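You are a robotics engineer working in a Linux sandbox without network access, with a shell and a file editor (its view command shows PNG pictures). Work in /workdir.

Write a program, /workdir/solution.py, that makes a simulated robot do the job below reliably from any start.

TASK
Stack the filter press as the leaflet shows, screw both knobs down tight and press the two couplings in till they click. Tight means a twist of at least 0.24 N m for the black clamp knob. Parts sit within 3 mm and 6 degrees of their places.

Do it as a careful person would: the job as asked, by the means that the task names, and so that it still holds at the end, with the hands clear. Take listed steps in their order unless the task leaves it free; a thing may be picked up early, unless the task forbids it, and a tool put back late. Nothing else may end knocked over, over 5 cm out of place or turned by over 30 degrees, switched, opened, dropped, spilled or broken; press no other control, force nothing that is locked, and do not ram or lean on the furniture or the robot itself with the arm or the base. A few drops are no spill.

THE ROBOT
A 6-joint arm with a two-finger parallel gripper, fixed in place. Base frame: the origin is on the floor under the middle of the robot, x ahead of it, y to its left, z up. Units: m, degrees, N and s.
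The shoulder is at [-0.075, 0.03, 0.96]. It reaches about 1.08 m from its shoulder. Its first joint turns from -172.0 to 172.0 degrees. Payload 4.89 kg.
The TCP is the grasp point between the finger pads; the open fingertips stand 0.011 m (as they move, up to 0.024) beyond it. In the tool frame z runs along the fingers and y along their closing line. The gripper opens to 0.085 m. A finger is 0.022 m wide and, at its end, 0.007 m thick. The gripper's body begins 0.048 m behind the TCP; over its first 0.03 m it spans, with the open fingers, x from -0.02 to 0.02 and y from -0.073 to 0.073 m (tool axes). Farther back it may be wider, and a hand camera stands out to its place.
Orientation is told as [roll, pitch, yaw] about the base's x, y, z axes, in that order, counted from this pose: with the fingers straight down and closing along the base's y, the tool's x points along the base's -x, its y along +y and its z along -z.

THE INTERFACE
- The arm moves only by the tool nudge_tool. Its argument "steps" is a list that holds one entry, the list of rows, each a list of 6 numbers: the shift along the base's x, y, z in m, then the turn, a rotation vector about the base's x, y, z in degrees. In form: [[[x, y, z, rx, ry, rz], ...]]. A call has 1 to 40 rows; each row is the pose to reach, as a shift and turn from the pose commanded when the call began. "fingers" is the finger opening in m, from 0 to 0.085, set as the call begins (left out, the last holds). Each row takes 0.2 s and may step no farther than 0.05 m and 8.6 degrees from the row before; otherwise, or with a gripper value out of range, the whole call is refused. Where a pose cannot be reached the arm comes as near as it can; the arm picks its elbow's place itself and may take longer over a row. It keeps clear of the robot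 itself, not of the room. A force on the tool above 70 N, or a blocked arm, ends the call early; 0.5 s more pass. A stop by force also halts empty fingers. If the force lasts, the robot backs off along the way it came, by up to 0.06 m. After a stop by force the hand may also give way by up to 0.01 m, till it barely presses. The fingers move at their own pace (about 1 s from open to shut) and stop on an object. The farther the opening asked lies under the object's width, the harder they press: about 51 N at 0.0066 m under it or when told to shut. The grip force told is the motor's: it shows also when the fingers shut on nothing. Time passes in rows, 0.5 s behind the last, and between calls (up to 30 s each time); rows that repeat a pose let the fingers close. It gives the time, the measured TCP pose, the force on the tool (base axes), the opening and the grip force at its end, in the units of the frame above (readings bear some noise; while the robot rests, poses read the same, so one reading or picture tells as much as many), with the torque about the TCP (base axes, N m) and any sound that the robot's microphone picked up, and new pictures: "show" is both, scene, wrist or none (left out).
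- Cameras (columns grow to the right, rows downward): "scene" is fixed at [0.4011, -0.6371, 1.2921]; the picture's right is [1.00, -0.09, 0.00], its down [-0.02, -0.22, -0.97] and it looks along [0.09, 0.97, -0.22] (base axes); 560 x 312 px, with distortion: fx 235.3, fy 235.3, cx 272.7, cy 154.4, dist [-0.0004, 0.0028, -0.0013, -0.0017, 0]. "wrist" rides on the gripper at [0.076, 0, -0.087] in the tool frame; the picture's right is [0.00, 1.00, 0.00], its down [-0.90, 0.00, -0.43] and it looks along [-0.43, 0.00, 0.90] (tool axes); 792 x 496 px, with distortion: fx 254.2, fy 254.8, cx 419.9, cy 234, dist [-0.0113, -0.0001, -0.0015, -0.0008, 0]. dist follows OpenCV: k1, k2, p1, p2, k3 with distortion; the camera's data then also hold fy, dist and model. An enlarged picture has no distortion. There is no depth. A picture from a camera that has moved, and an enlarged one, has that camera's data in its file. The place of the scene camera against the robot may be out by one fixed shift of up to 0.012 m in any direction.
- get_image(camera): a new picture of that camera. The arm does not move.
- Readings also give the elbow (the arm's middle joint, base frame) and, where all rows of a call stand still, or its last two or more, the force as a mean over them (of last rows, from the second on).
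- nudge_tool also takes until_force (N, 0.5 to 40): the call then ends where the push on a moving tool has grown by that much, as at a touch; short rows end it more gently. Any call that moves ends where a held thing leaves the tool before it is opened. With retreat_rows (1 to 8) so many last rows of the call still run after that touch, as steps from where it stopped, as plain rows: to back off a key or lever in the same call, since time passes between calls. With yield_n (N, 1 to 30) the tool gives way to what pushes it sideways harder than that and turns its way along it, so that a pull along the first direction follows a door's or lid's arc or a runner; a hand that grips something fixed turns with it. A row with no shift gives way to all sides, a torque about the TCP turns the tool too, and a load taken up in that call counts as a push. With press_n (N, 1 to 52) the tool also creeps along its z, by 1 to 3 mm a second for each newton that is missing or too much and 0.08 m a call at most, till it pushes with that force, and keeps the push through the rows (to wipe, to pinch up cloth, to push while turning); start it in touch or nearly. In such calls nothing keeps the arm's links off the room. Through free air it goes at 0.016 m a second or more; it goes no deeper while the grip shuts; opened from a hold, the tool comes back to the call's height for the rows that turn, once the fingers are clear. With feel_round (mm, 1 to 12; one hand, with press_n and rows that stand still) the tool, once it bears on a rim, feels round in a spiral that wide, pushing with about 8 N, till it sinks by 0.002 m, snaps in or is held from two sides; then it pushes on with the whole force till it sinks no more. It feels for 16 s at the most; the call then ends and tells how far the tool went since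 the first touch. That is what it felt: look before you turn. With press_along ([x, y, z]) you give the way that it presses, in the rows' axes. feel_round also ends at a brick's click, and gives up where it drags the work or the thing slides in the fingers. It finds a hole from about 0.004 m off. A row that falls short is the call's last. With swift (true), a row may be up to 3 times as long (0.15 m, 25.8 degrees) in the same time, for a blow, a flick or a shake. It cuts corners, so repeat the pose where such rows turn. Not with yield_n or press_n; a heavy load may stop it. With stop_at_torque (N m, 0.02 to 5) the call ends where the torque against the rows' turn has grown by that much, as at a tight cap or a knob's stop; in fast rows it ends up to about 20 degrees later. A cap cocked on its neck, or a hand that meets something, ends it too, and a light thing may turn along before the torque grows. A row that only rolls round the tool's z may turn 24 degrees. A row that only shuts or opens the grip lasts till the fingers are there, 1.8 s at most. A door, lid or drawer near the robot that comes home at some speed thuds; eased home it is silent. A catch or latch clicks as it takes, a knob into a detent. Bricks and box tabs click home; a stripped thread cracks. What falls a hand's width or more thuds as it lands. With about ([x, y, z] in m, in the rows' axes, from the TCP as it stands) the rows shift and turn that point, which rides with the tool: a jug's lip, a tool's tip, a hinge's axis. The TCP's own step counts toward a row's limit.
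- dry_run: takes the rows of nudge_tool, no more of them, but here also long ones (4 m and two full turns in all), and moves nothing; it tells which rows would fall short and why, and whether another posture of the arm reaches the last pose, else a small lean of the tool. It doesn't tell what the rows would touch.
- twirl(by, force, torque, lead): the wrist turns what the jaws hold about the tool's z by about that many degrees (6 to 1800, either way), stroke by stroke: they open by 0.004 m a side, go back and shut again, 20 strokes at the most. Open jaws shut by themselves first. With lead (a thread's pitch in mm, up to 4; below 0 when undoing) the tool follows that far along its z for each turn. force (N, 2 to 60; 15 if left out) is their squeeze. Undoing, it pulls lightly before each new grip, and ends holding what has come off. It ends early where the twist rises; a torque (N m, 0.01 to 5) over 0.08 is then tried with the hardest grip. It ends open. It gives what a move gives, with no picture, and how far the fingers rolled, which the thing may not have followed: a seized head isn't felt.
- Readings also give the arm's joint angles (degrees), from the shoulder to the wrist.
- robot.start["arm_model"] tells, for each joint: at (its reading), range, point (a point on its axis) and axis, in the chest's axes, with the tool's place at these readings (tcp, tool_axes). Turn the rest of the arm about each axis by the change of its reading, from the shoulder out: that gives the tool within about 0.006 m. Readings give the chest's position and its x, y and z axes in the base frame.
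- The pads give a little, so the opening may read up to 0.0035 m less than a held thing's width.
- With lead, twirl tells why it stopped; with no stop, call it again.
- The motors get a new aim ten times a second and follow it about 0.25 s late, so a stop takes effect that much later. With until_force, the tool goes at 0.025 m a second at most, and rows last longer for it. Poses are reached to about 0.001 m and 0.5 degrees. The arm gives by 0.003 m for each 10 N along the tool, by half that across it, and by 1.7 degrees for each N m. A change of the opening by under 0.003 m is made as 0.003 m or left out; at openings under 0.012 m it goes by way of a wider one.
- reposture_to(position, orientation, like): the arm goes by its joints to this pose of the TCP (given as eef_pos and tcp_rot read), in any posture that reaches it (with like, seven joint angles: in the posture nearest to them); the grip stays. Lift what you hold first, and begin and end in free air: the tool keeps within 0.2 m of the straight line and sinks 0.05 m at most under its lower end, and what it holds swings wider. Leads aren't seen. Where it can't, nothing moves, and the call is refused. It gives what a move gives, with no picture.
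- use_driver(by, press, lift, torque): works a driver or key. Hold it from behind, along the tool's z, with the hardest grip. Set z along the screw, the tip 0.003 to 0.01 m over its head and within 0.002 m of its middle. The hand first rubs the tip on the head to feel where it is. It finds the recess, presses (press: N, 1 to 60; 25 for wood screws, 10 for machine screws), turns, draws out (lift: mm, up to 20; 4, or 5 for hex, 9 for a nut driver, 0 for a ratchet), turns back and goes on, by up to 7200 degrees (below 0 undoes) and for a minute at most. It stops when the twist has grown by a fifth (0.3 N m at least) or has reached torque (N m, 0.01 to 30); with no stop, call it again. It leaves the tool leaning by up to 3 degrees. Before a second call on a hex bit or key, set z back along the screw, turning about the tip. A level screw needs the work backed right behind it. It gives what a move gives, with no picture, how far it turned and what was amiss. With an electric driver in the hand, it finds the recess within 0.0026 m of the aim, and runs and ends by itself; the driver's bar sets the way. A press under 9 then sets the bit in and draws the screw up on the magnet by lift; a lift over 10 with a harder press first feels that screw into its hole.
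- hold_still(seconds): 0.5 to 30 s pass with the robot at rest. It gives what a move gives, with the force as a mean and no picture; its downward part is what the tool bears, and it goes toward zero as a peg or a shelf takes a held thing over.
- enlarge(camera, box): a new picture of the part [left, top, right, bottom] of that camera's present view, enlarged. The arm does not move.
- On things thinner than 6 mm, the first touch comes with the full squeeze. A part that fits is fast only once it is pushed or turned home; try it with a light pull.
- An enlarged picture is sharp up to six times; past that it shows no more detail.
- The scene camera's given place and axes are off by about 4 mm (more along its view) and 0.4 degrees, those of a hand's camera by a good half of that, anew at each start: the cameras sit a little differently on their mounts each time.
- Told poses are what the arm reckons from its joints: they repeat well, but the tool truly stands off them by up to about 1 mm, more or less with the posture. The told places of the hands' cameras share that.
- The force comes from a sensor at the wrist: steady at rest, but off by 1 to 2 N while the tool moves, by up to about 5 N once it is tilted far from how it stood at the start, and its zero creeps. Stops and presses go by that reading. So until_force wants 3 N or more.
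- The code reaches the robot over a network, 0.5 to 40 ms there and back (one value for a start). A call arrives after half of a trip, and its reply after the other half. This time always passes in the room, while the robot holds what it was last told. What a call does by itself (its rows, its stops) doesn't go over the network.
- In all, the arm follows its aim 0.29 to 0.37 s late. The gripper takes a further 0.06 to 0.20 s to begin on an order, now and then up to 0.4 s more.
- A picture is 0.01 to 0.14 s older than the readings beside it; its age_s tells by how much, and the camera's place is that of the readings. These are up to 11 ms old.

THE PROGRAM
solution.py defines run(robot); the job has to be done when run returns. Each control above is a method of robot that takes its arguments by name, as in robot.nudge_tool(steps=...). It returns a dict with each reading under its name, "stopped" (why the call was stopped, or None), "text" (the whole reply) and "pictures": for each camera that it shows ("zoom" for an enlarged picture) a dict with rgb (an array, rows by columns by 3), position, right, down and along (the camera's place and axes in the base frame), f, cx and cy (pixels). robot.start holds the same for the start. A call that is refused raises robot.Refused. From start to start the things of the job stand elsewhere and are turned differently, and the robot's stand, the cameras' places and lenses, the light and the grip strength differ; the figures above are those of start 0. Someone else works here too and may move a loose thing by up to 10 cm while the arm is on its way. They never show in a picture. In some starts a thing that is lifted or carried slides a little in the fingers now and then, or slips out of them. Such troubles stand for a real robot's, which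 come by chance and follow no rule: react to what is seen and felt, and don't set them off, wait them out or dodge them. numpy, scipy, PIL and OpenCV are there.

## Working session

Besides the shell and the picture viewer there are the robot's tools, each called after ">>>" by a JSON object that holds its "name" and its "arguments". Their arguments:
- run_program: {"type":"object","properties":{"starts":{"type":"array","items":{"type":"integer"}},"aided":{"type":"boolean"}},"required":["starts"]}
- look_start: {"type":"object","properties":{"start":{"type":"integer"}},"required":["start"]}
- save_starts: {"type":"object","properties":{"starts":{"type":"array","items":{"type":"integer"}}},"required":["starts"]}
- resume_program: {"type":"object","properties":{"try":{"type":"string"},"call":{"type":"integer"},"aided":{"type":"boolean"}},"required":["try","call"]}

Start 0 reads:
t: 0.0
eef_pos: [0.0217, 0.4454, 1.0144]
tcp_rot: [0.0, 0.1, 0.1]
ft_force: [0.0, 0.0, 0.0]
torque: [0.0, 0.0, 0.0]
opening: 0.0853
grasp_force: 0.0
joint angles: [77.4, -6.0, 0.0, 114.8, 108.8, 89.9, 77.4]
elbow: [0.0429, -0.042, 1.3829]
chest position: [0.0, 0.0, 0.96]
chest axes: [[1.0, 0.0, 0.0], [0.0, 1.0, 0.0], [0.0, 0.0, 1.0]]
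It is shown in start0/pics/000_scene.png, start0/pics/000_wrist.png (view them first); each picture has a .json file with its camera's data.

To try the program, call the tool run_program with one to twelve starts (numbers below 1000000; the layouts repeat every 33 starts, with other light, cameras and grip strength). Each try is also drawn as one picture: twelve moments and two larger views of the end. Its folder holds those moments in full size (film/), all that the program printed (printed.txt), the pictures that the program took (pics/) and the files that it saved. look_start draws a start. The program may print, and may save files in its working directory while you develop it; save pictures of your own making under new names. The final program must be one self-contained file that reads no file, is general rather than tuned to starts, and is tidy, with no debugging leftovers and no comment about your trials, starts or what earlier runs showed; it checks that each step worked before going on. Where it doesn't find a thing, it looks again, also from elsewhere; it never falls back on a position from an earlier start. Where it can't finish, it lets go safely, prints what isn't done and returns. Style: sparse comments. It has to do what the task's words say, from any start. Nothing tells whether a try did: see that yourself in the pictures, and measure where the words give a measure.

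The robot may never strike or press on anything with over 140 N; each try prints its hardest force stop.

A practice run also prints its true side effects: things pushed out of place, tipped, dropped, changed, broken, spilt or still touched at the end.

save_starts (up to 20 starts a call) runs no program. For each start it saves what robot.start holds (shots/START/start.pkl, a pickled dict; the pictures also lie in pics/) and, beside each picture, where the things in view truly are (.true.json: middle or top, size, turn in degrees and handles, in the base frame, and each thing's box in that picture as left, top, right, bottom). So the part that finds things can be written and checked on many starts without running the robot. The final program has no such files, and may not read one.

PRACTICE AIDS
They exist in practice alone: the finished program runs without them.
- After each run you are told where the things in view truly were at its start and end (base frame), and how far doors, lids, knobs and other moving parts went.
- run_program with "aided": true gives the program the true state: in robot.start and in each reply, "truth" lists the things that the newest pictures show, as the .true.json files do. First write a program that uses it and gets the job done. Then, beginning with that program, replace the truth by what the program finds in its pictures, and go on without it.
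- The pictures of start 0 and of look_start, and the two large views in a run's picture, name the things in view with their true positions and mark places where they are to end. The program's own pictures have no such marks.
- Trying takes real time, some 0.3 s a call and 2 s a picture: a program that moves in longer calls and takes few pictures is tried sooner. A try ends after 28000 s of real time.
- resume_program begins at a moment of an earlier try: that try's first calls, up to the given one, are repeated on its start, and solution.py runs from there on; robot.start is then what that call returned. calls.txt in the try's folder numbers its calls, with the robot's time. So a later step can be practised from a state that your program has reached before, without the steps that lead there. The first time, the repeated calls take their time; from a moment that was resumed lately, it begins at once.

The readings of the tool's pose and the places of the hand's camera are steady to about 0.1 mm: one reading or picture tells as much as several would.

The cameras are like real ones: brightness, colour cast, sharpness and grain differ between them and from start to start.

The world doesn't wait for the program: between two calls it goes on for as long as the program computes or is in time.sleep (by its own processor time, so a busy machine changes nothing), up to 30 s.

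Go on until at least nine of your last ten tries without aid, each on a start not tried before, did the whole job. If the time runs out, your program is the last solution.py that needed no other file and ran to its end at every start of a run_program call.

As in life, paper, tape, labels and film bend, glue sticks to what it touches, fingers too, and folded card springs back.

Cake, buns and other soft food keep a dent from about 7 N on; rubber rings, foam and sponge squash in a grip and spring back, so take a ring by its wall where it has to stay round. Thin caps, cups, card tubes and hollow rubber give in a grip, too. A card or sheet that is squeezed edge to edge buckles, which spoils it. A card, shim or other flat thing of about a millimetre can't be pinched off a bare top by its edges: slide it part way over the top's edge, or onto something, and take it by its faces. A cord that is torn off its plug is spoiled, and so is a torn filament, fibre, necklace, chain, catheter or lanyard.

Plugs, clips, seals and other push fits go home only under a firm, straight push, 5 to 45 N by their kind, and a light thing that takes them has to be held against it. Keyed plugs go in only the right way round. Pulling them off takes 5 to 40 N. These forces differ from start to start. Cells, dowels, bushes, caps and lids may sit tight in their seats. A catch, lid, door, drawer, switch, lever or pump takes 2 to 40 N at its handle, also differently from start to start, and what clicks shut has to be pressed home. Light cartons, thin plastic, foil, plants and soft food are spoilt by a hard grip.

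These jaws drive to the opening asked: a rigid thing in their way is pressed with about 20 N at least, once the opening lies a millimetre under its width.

```bash
cd /workdir; ls -laR . | head -50; cat start0/pics/*.json; nproc; free -g; python3 -c "import cv2, scipy, numpy; print(cv2.__version__, scipy.__version__, numpy.__version__)"; pip list 2>/dev/null
```

```text
.:
total 16
drwxr-xr-x  4 agent agent 4096 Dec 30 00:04 .
drwxr-xr-x 22 root  root  4096 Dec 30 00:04 ..
drwxr-xr-x  2 agent agent 4096 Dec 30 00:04 pics
drwxr-xr-x  3 agent agent 4096 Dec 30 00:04 start0

./pics:
total 8
drwxr-xr-x 2 agent agent 4096 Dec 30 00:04 .
drwxr-xr-x 4 agent agent 4096 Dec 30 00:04 ..

./start0:
total 12
drwxr-xr-x 3 agent agent 4096 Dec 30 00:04 .
drwxr-xr-x 4 agent agent 4096 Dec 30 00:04 ..
drwxr-xr-x 2 agent agent 4096 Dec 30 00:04 pics

./start0/pics:
total 784
drwxr-xr-x 2 agent agent   4096 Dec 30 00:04 .
drwxr-xr-x 3 agent agent   4096 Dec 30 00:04 ..
-rw-r--r-- 1 agent agent    279 Jan  1  1970 000_scene.json
-rw-r--r-- 1 agent agent 235620 Jan  1  1970 000_scene.png
-rw-r--r-- 1 agent agent    278 Jan  1  1970 000_wrist.json
-rw-r--r-- 1 agent agent 548290 Jan  1  1970 000_wrist.png
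{"position": [0.4011, -0.6371, 1.2921], "right": [0.9959, -0.0905, 0.0], "down": [-0.0202, -0.2224, -0.9747], "along": [0.0883, 0.9707, -0.2233], "f": 235.3, "cx": 272.7, "cy": 154.4, "fy": 235.3, "dist": [-0.0004, 0.0028, -0.0013, -0.0017, 0], "model": "radial", "age_s": 0.101}{"position": [-0.0533, 0.4462, 1.1017], "right": [-0.0022, 1.0, -0.0009], "down": [0.9033, 0.0024, 0.4292], "along": [0.4292, 0.0001, -0.9033], "f": 254.2, "cx": 419.9, "cy": 234.0, "fy": 254.8, "dist": [-0.0113, -0.0001, -0.0015, -0.0008, 0], "model": "radial", "age_s": 0.105}2
               total        used        free      shared  buff/cache   available
Mem:               3           0           3           0           0           3
Swap:              0           0           0
4.12.0 1.16.1 2.3.5
```

View /workdir/start0/pics/000_scene.png

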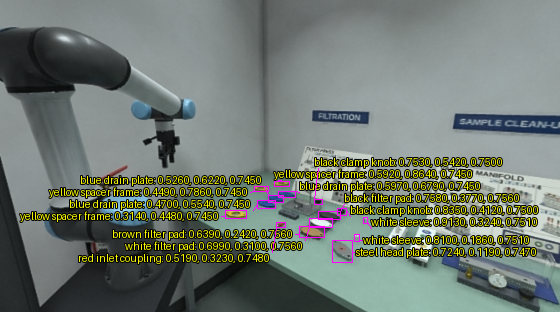

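View /workdir/start0/pics/000_wrist.png

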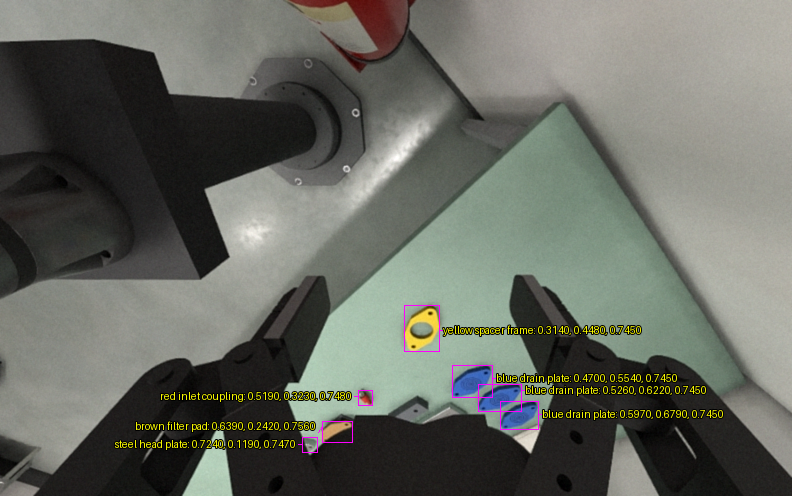

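>>> {"name": "save_starts", "arguments": {"starts": [0,1,2,3,4,5,6,7,8,9,10,11,12,13,14,15,16,17,18,19]}}

```text
shots/0: start.pkl, pics/000_scene.true.json, pics/000_wrist.true.json
shots/1: start.pkl, pics/000_scene.true.json, pics/000_wrist.true.json
shots/2: start.pkl, pics/000_scene.true.json, pics/000_wrist.true.json
shots/3: start.pkl, pics/000_scene.true.json, pics/000_wrist.true.json
shots/4: start.pkl, pics/000_scene.true.json, pics/000_wrist.true.json
shots/5: start.pkl, pics/000_scene.true.json, pics/000_wrist.true.json
shots/6: start.pkl, pics/000_scene.true.json, pics/000_wrist.true.json
shots/7: start.pkl, pics/000_scene.true.json, pics/000_wrist.true.json
shots/8: start.pkl, pics/000_scene.true.json, pics/000_wrist.true.json
shots/9: start.pkl, pics/000_scene.true.json, pics/000_wrist.true.json
shots/10: start.pkl, pics/000_scene.true.json, pics/000_wrist.true.json
shots/11: start.pkl, pics/000_scene.true.json, pics/000_wrist.true.json
shots/12: start.pkl, pics/000_scene.true.json, pics/000_wrist.true.json
shots/13: start.pkl, pics/000_scene.true.json, pics/000_wrist.true.json
shots/14: start.pkl, pics/000_scene.true.json, pics/000_wrist.true.json
shots/15: start.pkl, pics/000_scene.true.json, pics/000_wrist.true.json
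shots/16: start.pkl, pics/000_scene.true.json, pics/000_wrist.true.json
shots/17: start.pkl, pics/000_scene.true.json, pics/000_wrist.true.json
shots/18: start.pkl, pics/000_scene.true.json, pics/000_wrist.true.json
shots/19: start.pkl, pics/000_scene.true.json, pics/000_wrist.true.json
```

>>> {"name": "look_start", "arguments": {"start": 1}}

```text
t: 0.0
eef_pos: [0.5607, 0.0029, 1.0396]
tcp_rot: [0.0, 0.0, 0.0]
ft_force: [0.0, 0.0, 0.0]
torque: [0.0, 0.0, 0.0]
opening: 0.0853
grasp_force: 0.0
joint angles: [-15.2, 0.6, 0.0, 104.7, 105.3, 90.0, -15.2]
elbow: [0.066, 0.0061, 1.3848]
chest position: [-0.0, 0.0, 0.96]
chest axes: [[1.0, 0.0, 0.0], [0.0, 1.0, 0.0], [0.0, 0.0, 1.0]]
pictures: runs/002_start1/pics/000_scene.png, runs/002_start1/pics/000_wrist.png
```

View /workdir/runs/002_start1/pics/000_scene.png

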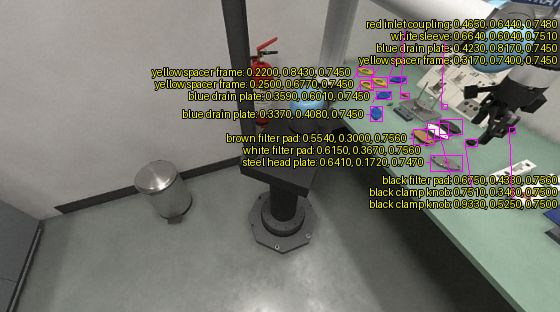

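View /workdir/runs/002_start1/pics/000_wrist.png

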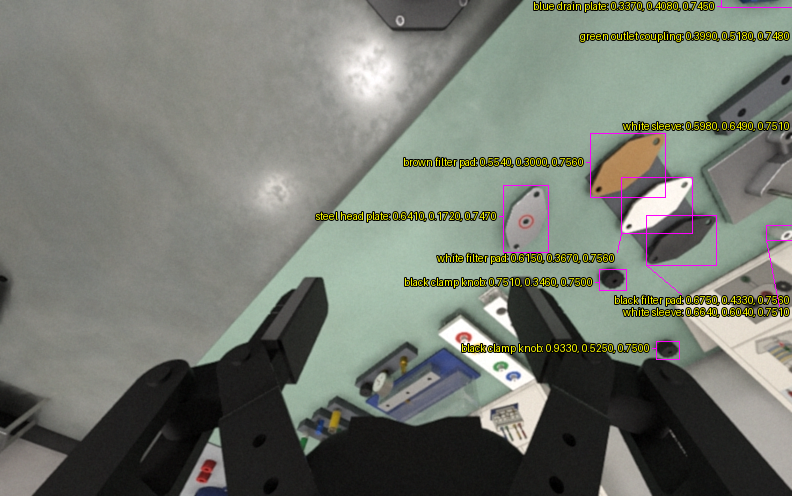

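```bash
cd /workdir; cat shots/0/pics/000_scene.true.json; echo; cat shots/1/pics/000_wrist.true.json; echo; python3 -c "
import pickle
d=pickle.load(open('shots/0/start.pkl','rb'))
for k,v in d.items():
    if k!='pictures': print(k,repr(v))
for k,v in d['pictures'].items():
    print(k,{a:(b if a!='rgb' else b.shape) for a,b in v.items()})
"
```

```text
{"time_s": 0.0, "things": [{"name": "blue drain plate", "centre": [0.47, 0.554, 0.745], "size": [0.114, 0.056, 0.01], "yaw": -39.0, "tilt": 0, "foot_top_z": [0.74, 0.75], "box": [257, 200, 275, 208]}, {"name": "white filter pad", "centre": [0.699, 0.31, 0.756], "size": [0.114, 0.056, 0.004], "yaw": -41.0, "tilt": 0, "foot_top_z": [0.754, 0.758], "box": [309, 218, 332, 227]}, {"name": "yellow spacer frame", "centre": [0.314, 0.448, 0.745], "size": [0.114, 0.056, 0.01], "yaw": 160.0, "tilt": 0, "foot_top_z": [0.74, 0.75], "box": [225, 210, 246, 218]}, {"name": "blue drain plate", "centre": [0.526, 0.622, 0.745], "size": [0.114, 0.056, 0.01], "yaw": -46.0, "tilt": 0, "foot_top_z": [0.74, 0.75], "box": [268, 195, 283, 202]}, {"name": "black filter pad", "centre": [0.758, 0.377, 0.756], "size": [0.114, 0.056, 0.004], "yaw": -41.0, "tilt": 0, "foot_top_z": [0.754, 0.758], "box": [318, 211, 340, 219]}, {"name": "yellow spacer frame", "centre": [0.449, 0.786, 0.745], "size": [0.114, 0.056, 0.01], "yaw": -42.0, "tilt": 0, "foot_top_z": [0.74, 0.75], "box": [254, 186, 268, 191]}, {"name": "blue drain plate", "centre": [0.597, 0.679, 0.745], "size": [0.114, 0.056, 0.01], "yaw": -35.0, "tilt": 0, "foot_top_z": [0.74, 0.75], "box": [278, 191, 295, 197]}, {"name": "brown filter pad", "centre": [0.639, 0.242, 0.756], "size": [0.114, 0.056, 0.004], "yaw": -41.0, "tilt": 0, "foot_top_z": [0.754, 0.758], "box": [299, 226, 324, 237]}, {"name":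 "yellow spacer frame", "centre": [0.592, 0.864, 0.745], "size": [0.114, 0.056, 0.01], "yaw": 7.0, "tilt": 0, "foot_top_z": [0.74, 0.75], "box": [274, 181, 289, 186]}, {"name": "steel head plate", "centre": [0.724, 0.119, 0.747], "size": [0.114, 0.056, 0.014], "yaw": 100.0, "tilt": 0, "foot_top_z": [0.74, 0.754], "box": [332, 240, 352, 262]}, {"name": "white sleeve", "centre": [0.913, 0.324, 0.751], "size": [0.018, 0.018, 0.022], "yaw": -161.0, "tilt": 0, "foot_top_z": [0.74, 0.762], "box": [363, 217, 367, 223]}, {"name": "white sleeve", "centre": [0.81, 0.186, 0.751], "size": [0.018, 0.018, 0.022], "yaw": -57.0, "tilt": 0, "foot_top_z": [0.74, 0.762], "box": [354, 234, 359, 241]}, {"name": "black clamp knob", "centre": [0.753, 0.542, 0.75], "size": [0.036, 0.036, 0.021], "yaw": 40.0, "tilt": 0, "foot_top_z": [0.74, 0.761], "box": [314, 199, 322, 204]}, {"name": "black clamp knob", "centre": [0.835, 0.412, 0.75], "size": [0.036, 0.036, 0.021], "yaw": 64.0, "tilt": 0, "foot_top_z": [0.74, 0.761], "box": [337, 208, 346, 215]}, {"name": "red inlet coupling", "centre": [0.519, 0.323, 0.748], "size": [0.017, 0.017, 0.046], "yaw": 117.0, "tilt": 90, "foot_top_z": [0.738, 0.759], "box": [276, 222, 285, 227]}]}
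{"time_s": 0.0, "things": [{"name": "blue drain plate", "centre": [0.359, 0.601, 0.745], "size": [0.114, 0.056, 0.01], "yaw": -129.0, "tilt": 0, "foot_top_z": [0.74, 0.75]}, {"name": "white filter pad", "centre": [0.615, 0.367, 0.756], "size": [0.114, 0.056, 0.004], "yaw": -42.0, "tilt": 0, "foot_top_z": [0.754, 0.758], "box": [621, 177, 692, 233]}, {"name": "yellow spacer frame", "centre": [0.25, 0.677, 0.745], "size": [0.114, 0.056, 0.01], "yaw": -46.0, "tilt": 0, "foot_top_z": [0.74, 0.75]}, {"name": "blue drain plate", "centre": [0.337, 0.408, 0.745], "size": [0.114, 0.056, 0.01], "yaw": -85.0, "tilt": 0, "foot_top_z": [0.74, 0.75], "box": [721, -38, 829, 7]}, {"name": "black filter pad", "centre": [0.675, 0.433, 0.756], "size": [0.114, 0.056, 0.004], "yaw": -42.0, "tilt": 0, "foot_top_z": [0.754, 0.758], "box": [646, 215, 716, 265]}, {"name": "yellow spacer frame", "centre": [0.317, 0.74, 0.745], "size": [0.114, 0.056, 0.01], "yaw": -38.0, "tilt": 0, "foot_top_z": [0.74, 0.75]}, {"name": "blue drain plate", "centre": [0.423, 0.817, 0.745], "size": [0.114, 0.056, 0.01], "yaw": -146.0, "tilt": 0, "foot_top_z": [0.74, 0.75]}, {"name": "brown filter pad", "centre": [0.554, 0.3, 0.756], "size": [0.114, 0.056, 0.004], "yaw": -42.0, "tilt": 0, "foot_top_z": [0.754, 0.758], "box": [590, 133, 665, 197]}, {"name": "yellow spacer frame", "centre": [0.22, 0.843, 0.745], "size": [0.114, 0.056, 0.01], "yaw": -20.0, "tilt": 0, "foot_top_z": [0.74, 0.75]}, {"name": "steel head plate", "centre": [0.641, 0.172, 0.747], "size": [0.114, 0.056, 0.014], "yaw": 170.0, "tilt": 0, "foot_top_z": [0.74, 0.754], "box": [503, 185, 548, 252]}, {"name": "white sleeve", "centre": [0.598, 0.649, 0.751], "size": [0.018, 0.018, 0.022], "yaw": 130.0, "tilt": 0, "foot_top_z": [0.74, 0.762], "box": [815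, 187, 845, 202]}, {"name": "white sleeve", "centre": [0.664, 0.604, 0.751], "size": [0.018, 0.018, 0.022], "yaw": -12.0, "tilt": 0, "foot_top_z": [0.74, 0.762], "box": [766, 225, 793, 240]}, {"name": "black clamp knob", "centre": [0.751, 0.346, 0.75], "size": [0.036, 0.036, 0.021], "yaw": -132.0, "tilt": 0, "foot_top_z": [0.74, 0.761], "box": [599, 269, 626, 290]}, {"name": "black clamp knob", "centre": [0.933, 0.525, 0.75], "size": [0.036, 0.036, 0.021], "yaw": -83.0, "tilt": 0, "foot_top_z": [0.74, 0.761], "box": [656, 341, 679, 359]}, {"name": "red inlet coupling", "centre": [0.465, 0.644, 0.748], "size": [0.017, 0.017, 0.046], "yaw": 59.0, "tilt": 90, "foot_top_z": [0.738, 0.759]}, {"name": "green outlet coupling", "centre": [0.399, 0.518, 0.748], "size": [0.017, 0.017, 0.046], "yaw": -35.0, "tilt": 90, "foot_top_z": [0.738, 0.759], "box": [820, 21, 843, 54]}]}
stopped None
text 't: 0.0\neef_pos: [0.0217, 0.4454, 1.0144]\ntcp_rot: [0.0, 0.1, 0.1]\nft_force: [0.0, 0.0, 0.0]\ntorque: [0.0, 0.0, 0.0]\nopening: 0.0853\ngrasp_force: 0.0\njoint angles: [77.4, -6.0, 0.0, 114.8, 108.8, 89.9, 77.4]\nelbow: [0.0429, -0.042, 1.3829]\nchest position: [0.0, 0.0, 0.96]\nchest axes: [[1.0, 0.0, 0.0], [0.0, 1.0, 0.0], [0.0, 0.0, 1.0]]'
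t 0.0
eef_pos [0.0217, 0.4454, 1.0144]
tcp_rot [0.0, 0.1, 0.1]
ft_force [0.0, 0.0, 0.0]
torque [0.0, 0.0, 0.0]
opening 0.0853
grasp_force 0.0
joint angles [77.4, -6.0, 0.0, 114.8, 108.8, 89.9, 77.4]
elbow [0.0429, -0.042, 1.3829]
chest position [0.0, 0.0, 0.96]
chest axes [[1.0, 0.0, 0.0], [0.0, 1.0, 0.0], [0.0, 0.0, 1.0]]
arm_model {'at': [77.41, -6.02, 0.0, 114.81, 108.78, 89.94, 77.35], 'range': [[-170.0, 170.0], [-95.0, 112.0], [0.0, 0.0], [2.0, 164.0], [-66.0, 273.0], [-170.0, 170.0], [-175.0, 175.0]], 'point': [[0.06, 0.0, 0.0], [-0.0747, 0.0301, 0.0], [-0.0747, 0.0301, 0.0], [0.0434, -0.042, 0.4227], [0.1243, 0.3202, 0.2964], [0.0004, 0.3479, 0.2964], [0.0221, 0.4455, 0.1964]], 'axis': [[0.0, 0.0, 1.0], [-0.976, 0.218, 0.0], [0.0, 0.0, 0.0], [-0.976, 0.218, 0.0], [0.976, -0.218, 0.0], [-0.218, -0.976, 0.0001], [-0.0011, 0.0001, -1.0]], 'slides': [False, False, False, False, False, False, False], 'tcp': [0.0219, 0.4455, 0.0543], 'tool_axes': [[-1.0, -0.001, 0.0011], [-0.001, 1.0, 0.0001], [-0.0011, 0.0001, -1.0]]}
scene {'position': array([ 0.4011, -0.6371,  1.2921]), 'right': array([ 0.9959, -0.0905,  0.    ]), 'down': array([-0.0202, -0.2224, -0.9747]), 'along': array([ 0.0883,  0.9707, -0.2233]), 'f': 235.3, 'cx': 272.7, 'cy': 154.4, 'fy': 235.3, 'dist': array([-0.0004,  0.0028, -0.0013, -0.0017,  0.    ]), 'model': 'radial', 'age_s': 0.101, 'rgb': (312, 560, 3)}
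wrist {'position': array([-0.0533,  0.4462,  1.1017]), 'right': array([-2.2e-03,  1.0e+00, -9.0e-04]), 'down': array([0.9033, 0.0024, 0.4292]), 'along': array([ 4.292e-01,  1.000e-04, -9.033e-01]), 'f': 254.2, 'cx': 419.9, 'cy': 234.0, 'fy': 254.8, 'dist': array([-0.0113, -0.0001, -0.0015, -0.0008,  0.    ]), 'model': 'radial', 'age_s': 0.105, 'rgb': (496, 792, 3)}
```

>>> {"name": "save_starts", "arguments": {"starts": [20,21,22,23,24,25,26,27,28,29,30,31,32]}}

```text
shots/20: start.pkl, pics/000_scene.true.json, pics/000_wrist.true.json
shots/21: start.pkl, pics/000_scene.true.json, pics/000_wrist.true.json
shots/22: start.pkl, pics/000_scene.true.json, pics/000_wrist.true.json
shots/23: start.pkl, pics/000_scene.true.json, pics/000_wrist.true.json
shots/24: start.pkl, pics/000_scene.true.json, pics/000_wrist.true.json
shots/25: start.pkl, pics/000_scene.true.json, pics/000_wrist.true.json
shots/26: start.pkl, pics/000_scene.true.json, pics/000_wrist.true.json
shots/27: start.pkl, pics/000_scene.true.json, pics/000_wrist.true.json
shots/28: start.pkl, pics/000_scene.true.json, pics/000_wrist.true.json
shots/29: start.pkl, pics/000_scene.true.json, pics/000_wrist.true.json
shots/30: start.pkl, pics/000_scene.true.json, pics/000_wrist.true.json
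shots/31: start.pkl, pics/000_scene.true.json, pics/000_wrist.true.json
shots/32: start.pkl, pics/000_scene.true.json, pics/000_wrist.true.json
```

```bash
cd /workdir; mkdir -p tmp; cat > tmp/mont.py <<'E'
import pickle,cv2,numpy as np,json
ims=[]
for s in range(12):
    d=pickle.load(open(f'shots/{s}/start.pkl','rb'))
    a=cv2.resize(d['pictures']['scene']['rgb'],(448,250),interpolation=cv2.INTER_AREA)
    cv2.putText(a,str(s),(5,20),0,0.7,(255,255,0),2)
    ims.append(a)
cv2.imwrite('tmp/m.png',np.vstack([np.hstack(ims[i:i+3]) for i in range(0,12,3)])[:,:,::-1])
for s in range(33):
    d=pickle.load(open(f'shots/{s}/start.pkl','rb'))
    T={}
    for c in('scene','wrist'):
        for t in json.load(open(f'shots/{s}/pics/000_{c}.true.json'))['things']:
            T[(t['name'],tuple(t['centre']))]=t
    P=np.array([t['centre'] for t in T.values()])
    pad=[t for t in T.values() if 'white filter' in t['name']]
    w=d['pictures']['wrist'];sc=d['pictures']['scene']
    print(s,d['eef_pos'],d['tcp_rot'],len(T),P.min(0),P.max(0),pad and (pad[0]['centre'],pad[0]['yaw']),w['rgb'].shape[:2],w['f'],sc['rgb'].shape[:2],sc['f'],d['chest position'][2], d['arm_model']['point'][1][:2])
E
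python3 tmp/mont.py
```

```text
0 [0.0217, 0.4454, 1.0144] [0.0, 0.1, 0.1] 15 [0.314 0.119 0.745] [0.913 0.864 0.756] ([0.699, 0.31, 0.756], -41.0) (496, 792) 254.2 (312, 560) 235.3 0.96 [-0.0747, 0.0301]
1 [0.5607, 0.0029, 1.0396] [0.0, 0.0, 0.0] 16 [0.22  0.172 0.745] [0.933 0.843 0.756] ([0.615, 0.367, 0.756], -42.0) (496, 792) 254.2 (312, 560) 215.4 0.96 [0.0962, 0.1332]
2 [0.3305, -0.2913, 1.0074] [0.1, 0.0, 0.0] 16 [ 0.455 -0.491  0.745] [0.854 0.165 0.756] ([0.699, -0.336, 0.756], -94.0) (496, 792) 254.2 (312, 560) 199.8 0.96 [0.1869, 0.0542]
3 [0.0132, 0.6192, 1.0175] [0.0, 0.0, 0.1] 11 [0.28  0.367 0.745] [0.809 0.904 0.756] ([0.732, 0.457, 0.756], -59.0) (496, 792) 254.2 (312, 560) 170.8 0.96 [-0.0766, 0.0195]
4 [0.3665, 0.3491, 1.0554] [0.0, 0.0, -0.1] 16 [0.246 0.229 0.745] [0.901 0.874 0.756] ([0.734, 0.402, 0.756], -45.0) (496, 792) 254.2 (312, 560) 194.8 0.9599 [-0.013, 0.1171]
5 [0.1574, 0.4183, 1.0483] [0.0, 0.0, 0.0] 16 [0.297 0.171 0.745] [0.982 0.899 0.756] ([0.805, 0.402, 0.756], -45.0) (496, 792) 254.2 (312, 560) 187.3 0.96 [-0.0579, 0.0717]
6 [0.5289, 0.2593, 1.0471] [0.0, 0.0, 0.0] 16 [0.254 0.242 0.745] [0.994 0.918 0.756] ([0.686, 0.425, 0.756], -42.0) (496, 792) 254.2 (312, 560) 219.2 0.96 [0.0255, 0.1336]
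7 [0.4015, -0.4413, 1.0055] [0.0, 0.0, 0.1] 16 [ 0.403 -0.441  0.745] [0.896 0.32  0.756] ([0.69, -0.293, 0.756], -88.0) (496, 792) 254.2 (312, 560) 170.8 0.9599 [0.1862, 0.0558]
8 [0.3212, 0.3773, 1.0447] [0.0, 0.0, 0.0] 16 [0.337 0.134 0.745] [0.954 0.757 0.756] ([0.788, 0.328, 0.756], -42.0) (496, 792) 254.2 (312, 560) 216.1 0.9601 [-0.0256, 0.1082]
9 [0.4101, 0.3044, 1.0829] [0.0, 0.0, 0.0] 16 [0.265 0.149 0.745] [0.938 0.895 0.756] ([0.739, 0.377, 0.756], -43.0) (496, 792) 254.2 (312, 560) 242.1 0.9601 [0.0034, 0.1259]
10 [0.55, 0.1069, 1.0548] [0.0, 0.0, 0.1] 16 [0.217 0.091 0.745] [0.911 0.844 0.756] ([0.757, 0.336, 0.756], -55.0) (496, 792) 254.2 (312, 560) 187.6 0.96 [0.0676, 0.1378]
11 [0.501, 0.373, 1.0763] [0.0, 0.0, 0.0] 16 [0.206 0.161 0.745] [1.044 0.832 0.756] ([0.714, 0.356, 0.756], -47.0) (496, 792) 254.2 (312, 560) 238.1 0.9599 [-0.0022, 0.1232]
12 [0.0941, 0.516, 1.0938] [0.0, 0.0, 0.0] 16 [0.128 0.178 0.745] [0.916 0.856 0.756] ([0.637, 0.393, 0.756], -50.0) (496, 792) 254.2 (312, 560) 170.8 0.9603 [-0.0706, 0.0445]
13 [0.4598, 0.4308, 0.9924] [0.0, 0.0, 0.0] 16 [0.178 0.084 0.745] [0.885 0.839 0.756] ([0.676, 0.377, 0.756], -45.0) (496, 792) 254.2 (312, 560) 234.1 0.9601 [-0.0171, 0.1145]
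14 [0.3232, 0.5015, 0.9992] [0.0, 0.0, 0.0] 16 [0.19  0.312 0.745] [0.92  0.952 0.756] ([0.642, 0.451, 0.756], -42.0) (496, 792) 254.2 (312, 560) 255.7 0.9599 [-0.0436, 0.0912]
15 [0.5192, 0.211, 1.0182] [0.0, 0.0, 0.0] 16 [0.218 0.107 0.745] [0.893 0.819 0.756] ([0.68, 0.287, 0.756], -43.0) (496, 792) 254.2 (312, 560) 223.2 0.96 [0.0377, 0.1362]
16 [0.5561, 0.0047, 0.991] [0.0, 0.0, 0.0] 16 [0.356 0.061 0.745] [1.051 0.71  0.756] ([0.796, 0.281, 0.756], -48.0) (496, 792) 254.2 (312, 560) 238.7 0.9599 [0.0961, 0.1332]
17 [0.1421, -0.448, 1.037] [0.0, 0.0, -0.1] 16 [ 0.202 -0.809  0.745] [ 0.99  -0.127  0.756] ([0.365, -0.568, 0.756], -127.0) (496, 792) 254.2 (312, 560) 180.9 0.96 [0.1971, -0.0162]
18 [0.5514, 0.099, 1.0415] [-0.1, 0.1, 0.1] 16 [ 0.499 -0.495  0.745] [0.934 0.269 0.756] ([0.722, -0.295, 0.756], -93.0) (496, 792) 254.2 (312, 560) 192.0 0.96 [0.07, 0.1376]
19 [0.5587, 0.0466, 1.0225] [0.0, 0.0, 0.0] 16 [ 0.619 -0.448  0.745] [1.02  0.261 0.756] ([0.866, -0.287, 0.756], -85.0) (496, 792) 254.2 (312, 560) 228.1 0.9599 [0.0844, 0.1358]
20 [0.132, 0.5365, 0.9881] [0.0, 0.0, 0.0] 15 [0.287 0.099 0.745] [0.957 0.871 0.756] ([0.795, 0.368, 0.756], -38.0) (496, 792) 254.2 (312, 560) 239.6 0.96 [-0.068, 0.0516]
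21 [0.0474, 0.4976, 0.9903] [0.0, 0.0, 0.0] 16 [0.247 0.212 0.745] [0.922 0.945 0.756] ([0.729, 0.48, 0.756], -48.0) (496, 792) 254.2 (312, 560) 233.5 0.9601 [-0.0738, 0.0338]
22 [0.3825, 0.2365, 1.0214] [0.0, 0.0, 0.0] 16 [0.217 0.106 0.745] [0.956 0.804 0.756] ([0.734, 0.331, 0.756], -45.0) (496, 792) 254.2 (312, 560) 175.6 0.9599 [0.0204, 0.1322]
23 [0.23, 0.5201, 1.0925] [-0.1, 0.0, 0.0] 16 [0.147 0.169 0.745] [0.857 0.936 0.756] ([0.555, 0.385, 0.756], -45.0) (496, 792) 254.2 (312, 560) 216.9 0.9598 [-0.0567, 0.0737]
24 [0.5523, 0.0949, 1.0576] [0.0, 0.0, 0.0] 16 [0.234 0.172 0.745] [0.957 0.856 0.756] ([0.676, 0.314, 0.756], -48.0) (496, 792) 254.2 (312, 560) 170.8 0.96 [0.071, 0.1376]
25 [0.3717, 0.2491, 1.0579] [-0.1, 0.0, 0.0] 16 [0.226 0.118 0.745] [0.973 0.809 0.756] ([0.769, 0.366, 0.756], -45.0) (496, 792) 254.2 (312, 560) 215.0 0.96 [0.0149, 0.1304]
26 [0.2405, 0.3845, 1.0084] [0.0, 0.0, 0.1] 16 [0.249 0.263 0.745] [0.975 0.869 0.756] ([0.696, 0.447, 0.756], -47.0) (496, 792) 254.2 (312, 560) 177.9 0.9602 [-0.04, 0.0951]
27 [0.2235, 0.5043, 1.0341] [0.0, 0.0, 0.1] 16 [0.26  0.21  0.745] [0.951 0.903 0.756] ([0.746, 0.412, 0.756], -40.0) (496, 792) 254.2 (312, 560) 257.8 0.9599 [-0.0563, 0.0743]
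28 [0.5323, 0.1163, 1.0108] [0.0, 0.2, -0.1] 16 [0.234 0.08  0.745] [0.971 0.78  0.756] ([0.699, 0.296, 0.756], -45.0) (496, 792) 254.2 (312, 560) 204.2 0.96 [0.0652, 0.1379]
29 [0.1841, 0.3906, 1.044] [0.2, 0.3, -0.3] 16 [0.166 0.23  0.745] [0.886 0.905 0.756] ([0.663, 0.402, 0.756], -45.0) (496, 792) 254.2 (312, 560) 249.8 0.9598 [-0.0503, 0.0829]
30 [0.2343, 0.3931, 1.011] [0.0, 0.0, 0.0] 16 [0.104 0.102 0.745] [0.791 0.81  0.756] ([0.661, 0.333, 0.756], -41.0) (496, 792) 254.2 (312, 560) 194.8 0.9599 [-0.0424, 0.0925]
31 [0.4902, 0.3989, 1.0145] [0.0, 0.0, 0.0] 16 [0.244 0.136 0.745] [0.948 0.897 0.756] ([0.685, 0.429, 0.756], -43.0) (496, 792) 254.2 (312, 560) 231.1 0.9601 [-0.0083, 0.1199]
32 [0.5931, -0.0967, 1.0068] [0.0, 0.0, 0.0] 16 [0.267 0.093 0.745] [1.004 0.78  0.756] ([0.734, 0.26, 0.756], -45.0) (496, 792) 254.2 (312, 560) 170.8 0.9599 [0.1175, 0.1255]
```

View /workdir/tmp/m.png

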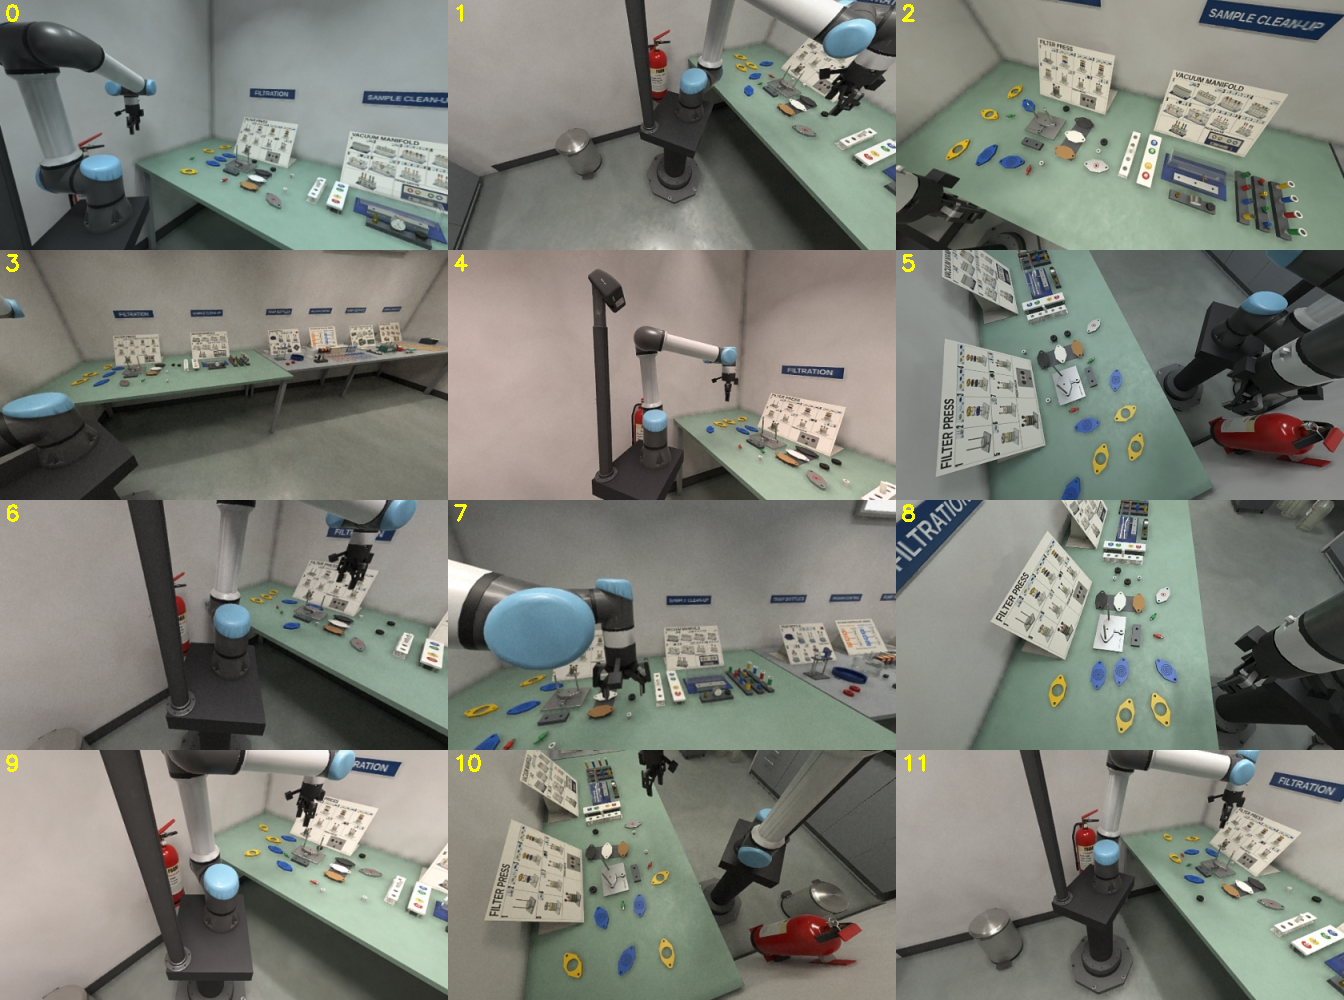

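```bash
cd /workdir; cat shots/2/pics/000_scene.true.json | python3 -c "
import json,sys
for t in json.load(sys.stdin)['things']: print(t['name'],t['centre'],t['yaw'])"
cat > lib0.py <<'E'
import numpy as np, cv2, pickle
from scipy.spatial.transform import Rotation as Rot
R0=np.diag([-1.,1.,-1.])
def rot_of(rpy): return Rot.from_euler('xyz',rpy,degrees=True).as_matrix()
class Arm:
    def __init__(s,robot):
        s.r=robot; s.last=robot.start; s.sync()
    def sync(s):
        s.p=np.array(s.last['eef_pos'],float); s.R=rot_of(s.last['tcp_rot'])
    def go(s,p,R,step=0.045,**kw):
        p=np.array(p,float)
        rv=Rot.from_matrix(R@s.R.T).as_rotvec(degrees=True); d=p-s.p
        n=max(1,int(np.ceil(max(np.linalg.norm(d)/step,np.linalg.norm(rv)/8))))
        rows=[list(map(float,np.r_[d,rv]*(i+1)/n)) for i in range(n)]
        rows.append(rows[-1])
        s.last=s.r.nudge_tool(steps=[rows],**kw)
        if s.last['stopped']: print(s.last['text']); s.sync()
        else: s.p,s.R=p,R
        return s.last
def ypr(yaw,pitch=0):
    return (Rot.from_euler('z',yaw,degrees=True)*Rot.from_euler('y',pitch,degrees=True)).as_matrix()
E
cat lib0.py > solution.py; cat >> solution.py <<'E'
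def run(robot):
    a=Arm(robot)
    r=a.go([0.70,-0.15,1.0],ypr(-4,-35),show='both'); print(r['text'])
    for b in ([200,60,620,320],[250,80,430,200],[400,80,580,200],[250,180,430,300],[400,180,580,300]):
        z=robot.enlarge(camera='wrist',box=b); print(z['text']); print({k:(v if k!='rgb' else v.shape) for k,v in z['pictures']['zoom'].items()})
    r=a.go([0.72,-0.15,0.95],ypr(-4,0),show='wrist'); print(r['text'])
    r=a.go([0.72,-0.15,1.05],ypr(-4,25),show='wrist'); print(r['text'])
E
```

```text
blue drain plate [0.491, -0.125, 0.745] 109.0
white filter pad [0.699, -0.336, 0.756] -94.0
yellow spacer frame [0.455, 0.151, 0.745] -5.0
blue drain plate [0.479, 0.006, 0.745] 176.0
black filter pad [0.789, -0.342, 0.756] -94.0
yellow spacer frame [0.667, 0.165, 0.745] -95.0
blue drain plate [0.793, 0.009, 0.745] -118.0
brown filter pad [0.61, -0.33, 0.756] -94.0
yellow spacer frame [0.854, 0.149, 0.745] 176.0
steel head plate [0.603, -0.491, 0.747] 99.0
white sleeve [0.529, -0.262, 0.751] 174.0
white sleeve [0.668, -0.474, 0.751] -35.0
black clamp knob [0.839, -0.207, 0.75] -168.0
black clamp knob [0.721, -0.48, 0.75] 21.0
red inlet coupling [0.486, -0.22, 0.748] -73.0
green outlet coupling [0.698, 0.054, 0.748] 32.0
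```

>>> {"name": "run_program", "arguments": {"starts": [2], "aided": true}}

```text
start 2: the program ran to its end; ended at 7 s after 8 calls; force stops 0; side effects: none; picture: runs/004_start2/film.png
truly, at the start (base frame, m): blue drain plate middle [0.491, -0.125, 0.745], turned 109.0 degrees; white filter pad middle [0.699, -0.336, 0.756], turned -94.0 degrees; yellow spacer frame middle [0.455, 0.151, 0.745], turned -5.0 degrees; blue drain plate middle [0.479, 0.006, 0.745], turned 176.0 degrees; black filter pad middle [0.789, -0.342, 0.756], turned -94.0 degrees; yellow spacer frame middle [0.667, 0.165, 0.745], turned -95.0 degrees; blue drain plate middle [0.793, 0.009, 0.745], turned -118.0 degrees; brown filter pad middle [0.61, -0.33, 0.756], turned -94.0 degrees; yellow spacer frame middle [0.854, 0.149, 0.745], turned 176.0 degrees; steel head plate middle [0.603, -0.491, 0.747], turned 99.0 degrees; white sleeve middle [0.529, -0.262, 0.751], turned 174.0 degrees; white sleeve middle [0.668, -0.474, 0.751], turned -35.0 degrees; black clamp knob middle [0.839, -0.207, 0.75], turned -168.0 degrees; black clamp knob middle [0.721, -0.48, 0.75], turned 21.0 degrees; red inlet coupling middle [0.486, -0.22, 0.748], turned -73.0 degrees; green outlet coupling middle [0.698, 0.054, 0.748], turned 32.0 degrees
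truly, at the end (base frame, m): blue drain plate middle [0.491, -0.125, 0.745], turned 109.0 degrees; white filter pad middle [0.699, -0.336, 0.756], turned -94.0 degrees; yellow spacer frame middle [0.455, 0.151, 0.745], turned -5.0 degrees; blue drain plate middle [0.479, 0.006, 0.745], turned 176.0 degrees; black filter pad middle [0.789, -0.342, 0.756], turned -94.0 degrees; yellow spacer frame middle [0.667, 0.165, 0.745], turned -95.0 degrees; blue drain plate middle [0.793, 0.009, 0.745], turned -118.0 degrees; brown filter pad middle [0.61, -0.33, 0.756], turned -94.0 degrees; yellow spacer frame middle [0.854, 0.149, 0.745], turned 176.0 degrees; steel head plate middle [0.603, -0.491, 0.747], turned 99.0 degrees; white sleeve middle [0.529, -0.262, 0.751], turned 174.0 degrees; white sleeve middle [0.668, -0.474, 0.751], turned -35.0 degrees; black clamp knob middle [0.839, -0.207, 0.75], turned -168.0 degrees; black clamp knob middle [0.721, -0.48, 0.75], turned 21.0 degrees; red inlet coupling middle [0.486, -0.22, 0.748], turned -73.0 degrees; green outlet coupling middle [0.698, 0.054, 0.748], turned 32.0 degrees
.0]
chest position: [-0.0, -0.0001, 0.96]
chest axes: [[1.0, 0.0001, 0.0], [-0.0001, 1.0, 0.0], [0.0, 0.0, 1.0]]
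1.87 times; it has an f, cx and cy of its own
{'position': array([ 0.5882, -0.1427,  1.0284]), 'right': array([6.880e-02, 9.976e-01, 5.000e-04]), 'down': array([ 0.4924, -0.0344,  0.8697]), 'along': array([ 0.8676, -0.0596, -0.4936]), 'f': 474.1, 'cx': 413.9, 'cy': 331.3, 'age_s': 0.138, 'rgb': (498, 792, 3)}
4.14 times; it has an f, cx and cy of its own
{'position': array([ 0.5882, -0.1427,  1.0284]), 'right': array([6.870e-02, 9.976e-01, 5.000e-04]), 'down': array([ 0.4923, -0.0344,  0.8698]), 'along': array([ 0.8677, -0.0595, -0.4935]), 'f': 1051.4, 'cx': 728.2, 'cy': 638.3, 'age_s': 0.121, 'rgb': (498, 792, 3)}
4.13 times; it has an f, cx and cy of its own
{'position': array([ 0.5882, -0.1428,  1.0284]), 'right': array([6.870e-02, 9.976e-01, 6.000e-04]), 'down': array([ 0.4922, -0.0344,  0.8698]), 'along': array([ 0.8677, -0.0595, -0.4934]), 'f': 1049.9, 'cx': 103.3, 'cy': 638.1, 'age_s': 0.128, 'rgb': (498, 792, 3)}
4.14 times; it has an f, cx and cy of its own
{'position': array([ 0.5882, -0.1428,  1.0283]), 'right': array([6.880e-02, 9.976e-01, 6.000e-04]), 'down': array([ 0.4921, -0.0345,  0.8698]), 'along': array([ 0.8677, -0.0595, -0.4934]), 'f': 1053.0, 'cx': 728.5, 'cy': 223.1, 'age_s': 0.121, 'rgb': (498, 792, 3)}
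4.14 times; it has an f, cx and cy of its own
{'position': array([ 0.5882, -0.1428,  1.0283]), 'right': array([6.880e-02, 9.976e-01, 6.000e-04]), 'down': array([ 0.4921, -0.0345,  0.8699]), 'along': array([ 0.8678, -0.0595, -0.4933]), 'f': 1051.4, 'cx': 103.4, 'cy': 223.1, 'age_s': 0.137, 'rgb': (498, 792, 3)}
t: 4.9
eef_pos: [0.7193, -0.1498, 0.9498]
tcp_rot: [-0.1, -0.1, -4.1]
ft_force: [-0.3, -0.1, -0.7]
torque: [0.03, -0.04, 0.01]
opening: 0.0852
grasp_force: 0.1
joint angles: [-24.2, 27.7, 0.0, 83.9, 111.8, 90.0, -20.1]
elbow: [0.243, -0.0751, 1.3359]
joints allow a turn about the tool's z of: [190.0, -150.0]
chest position: [-0.0, -0.0001, 0.96]
chest axes: [[1.0, 0.0, 0.0], [0.0, 1.0, 0.0], [0.0, 0.0, 1.0]]
t: 6.7
eef_pos: [0.72, -0.1498, 1.05]
tcp_rot: [-0.2, 24.9, -4.2]
ft_force: [0.6, -0.8, -1.6]
torque: [0.13, 0.22, -0.07]
opening: 0.0852
grasp_force: 0.2
joint angles: [-21.5, 41.9, 0.0, 43.2, 61.3, 97.4, -15.8]
elbow: [0.3259, -0.0981, 1.2761]
joints allow a turn about the tool's z of: [190.0, -160.0]
chest position: [0.0001, -0.0001, 0.96]
chest axes: [[1.0, 0.0, -0.0001], [0.0, 1.0, 0.0], [0.0001, 0.0, 1.0]]
```

```bash
cd /workdir; ls runs/004_start2 runs/004_start2/pics; cat runs/004_start2/calls.txt
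```

```text
runs/004_start2:
calls.txt
film
film.png
pics
printed.txt
solution.py

runs/004_start2/pics:
000_scene.json
000_scene.png
000_wrist.json
000_wrist.png
001_scene.json
001_scene.png
001_wrist.json
001_wrist.png
002_zoom.json
002_zoom.png
003_zoom.json
003_zoom.png
004_zoom.json
004_zoom.png
005_zoom.json
005_zoom.png
006_zoom.json
006_zoom.png
007_wrist.json
007_wrist.png
008_wrist.json
008_wrist.png
1 2.7 s nudge_tool
2 2.8 s enlarge
3 2.8 s enlarge
4 2.9 s enlarge
5 2.9 s enlarge
6 3.0 s enlarge
7 4.9 s nudge_tool
8 6.7 s nudge_tool
```

View /workdir/runs/004_start2/film.png

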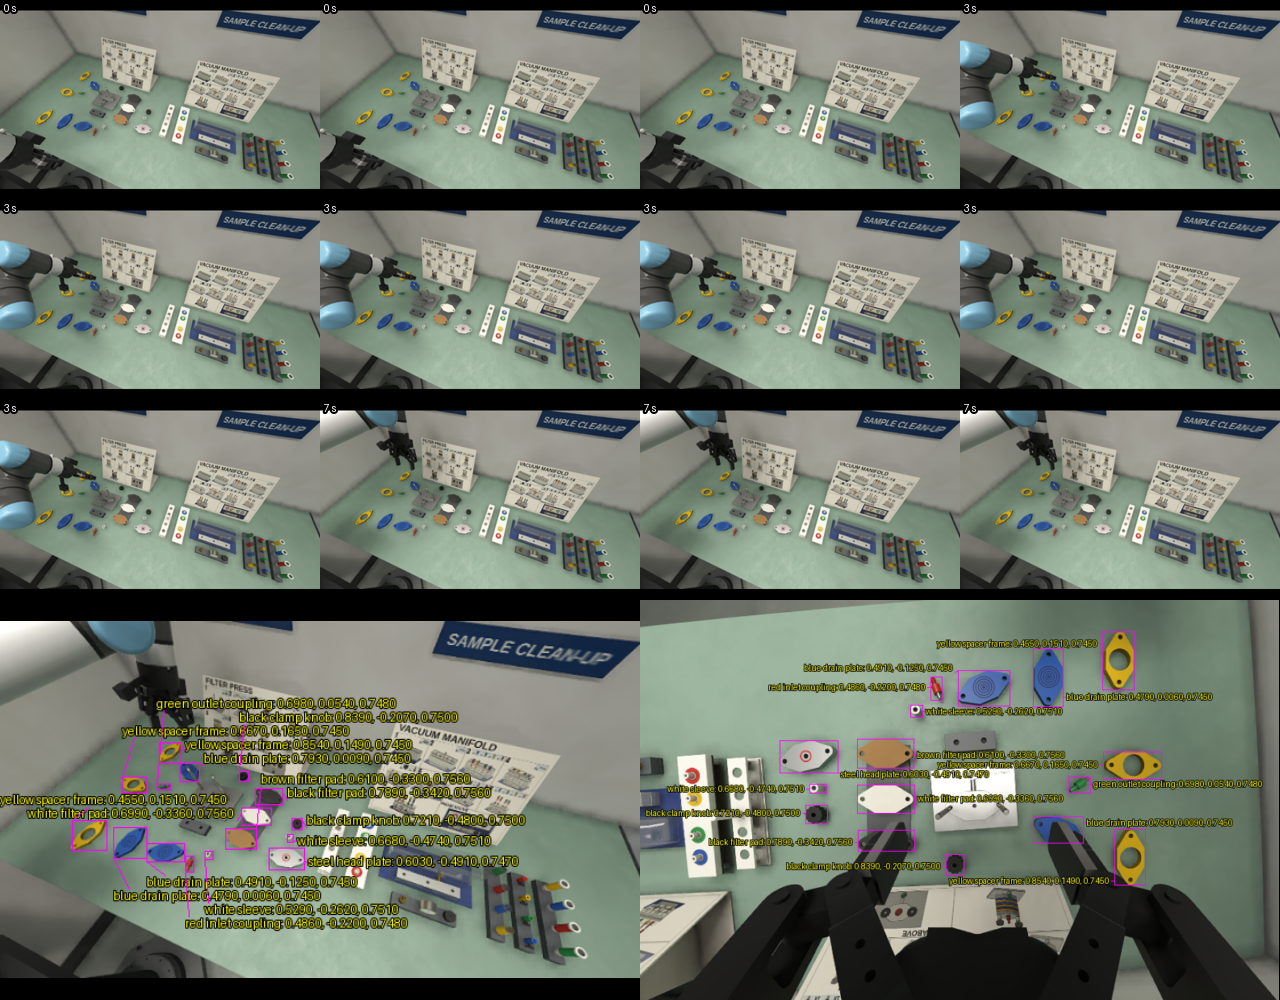

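View /workdir/runs/004_start2/pics/001_wrist.png

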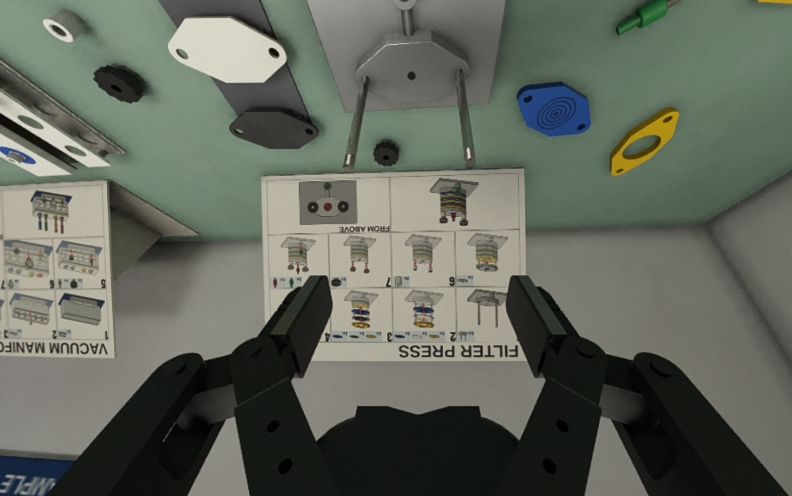

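View /workdir/runs/004_start2/pics/007_wrist.png

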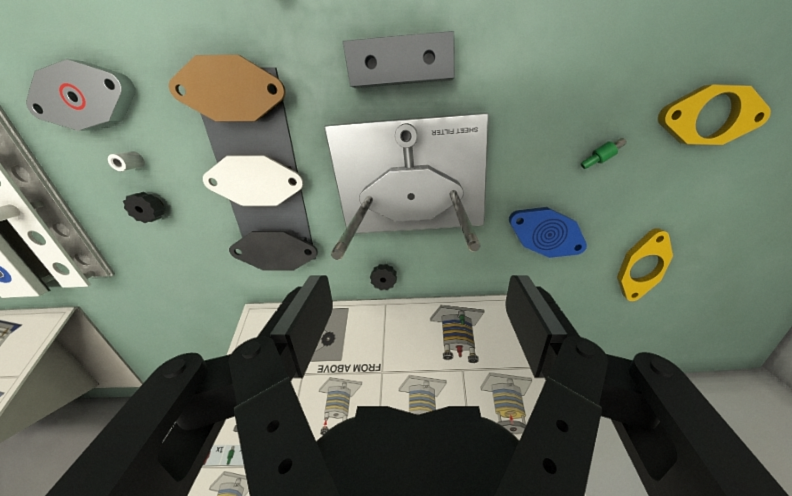

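```bash
cd /workdir; cat lib0.py > solution.py; cat >> solution.py <<'E'
def run(robot):
    a=Arm(robot)
    r=a.go([0.70,-0.15,1.0],ypr(-4,-35))
    r=a.go([0.76,-0.15,1.03],ypr(-4,-62),show='wrist'); print(r['text'])
    ims=[]
    for y in (40,150):
      for x in (230,390):
        z=robot.enlarge(camera='wrist',box=[x,y,x+190,y+119])
        ims.append(z['pictures']['zoom']['rgb'])
    im=np.vstack([np.hstack(ims[:2]),np.hstack(ims[2:])])
    cv2.imwrite('leaf.png',im[::-1,::-1,::-1])
E
```

```text
(no output)
```

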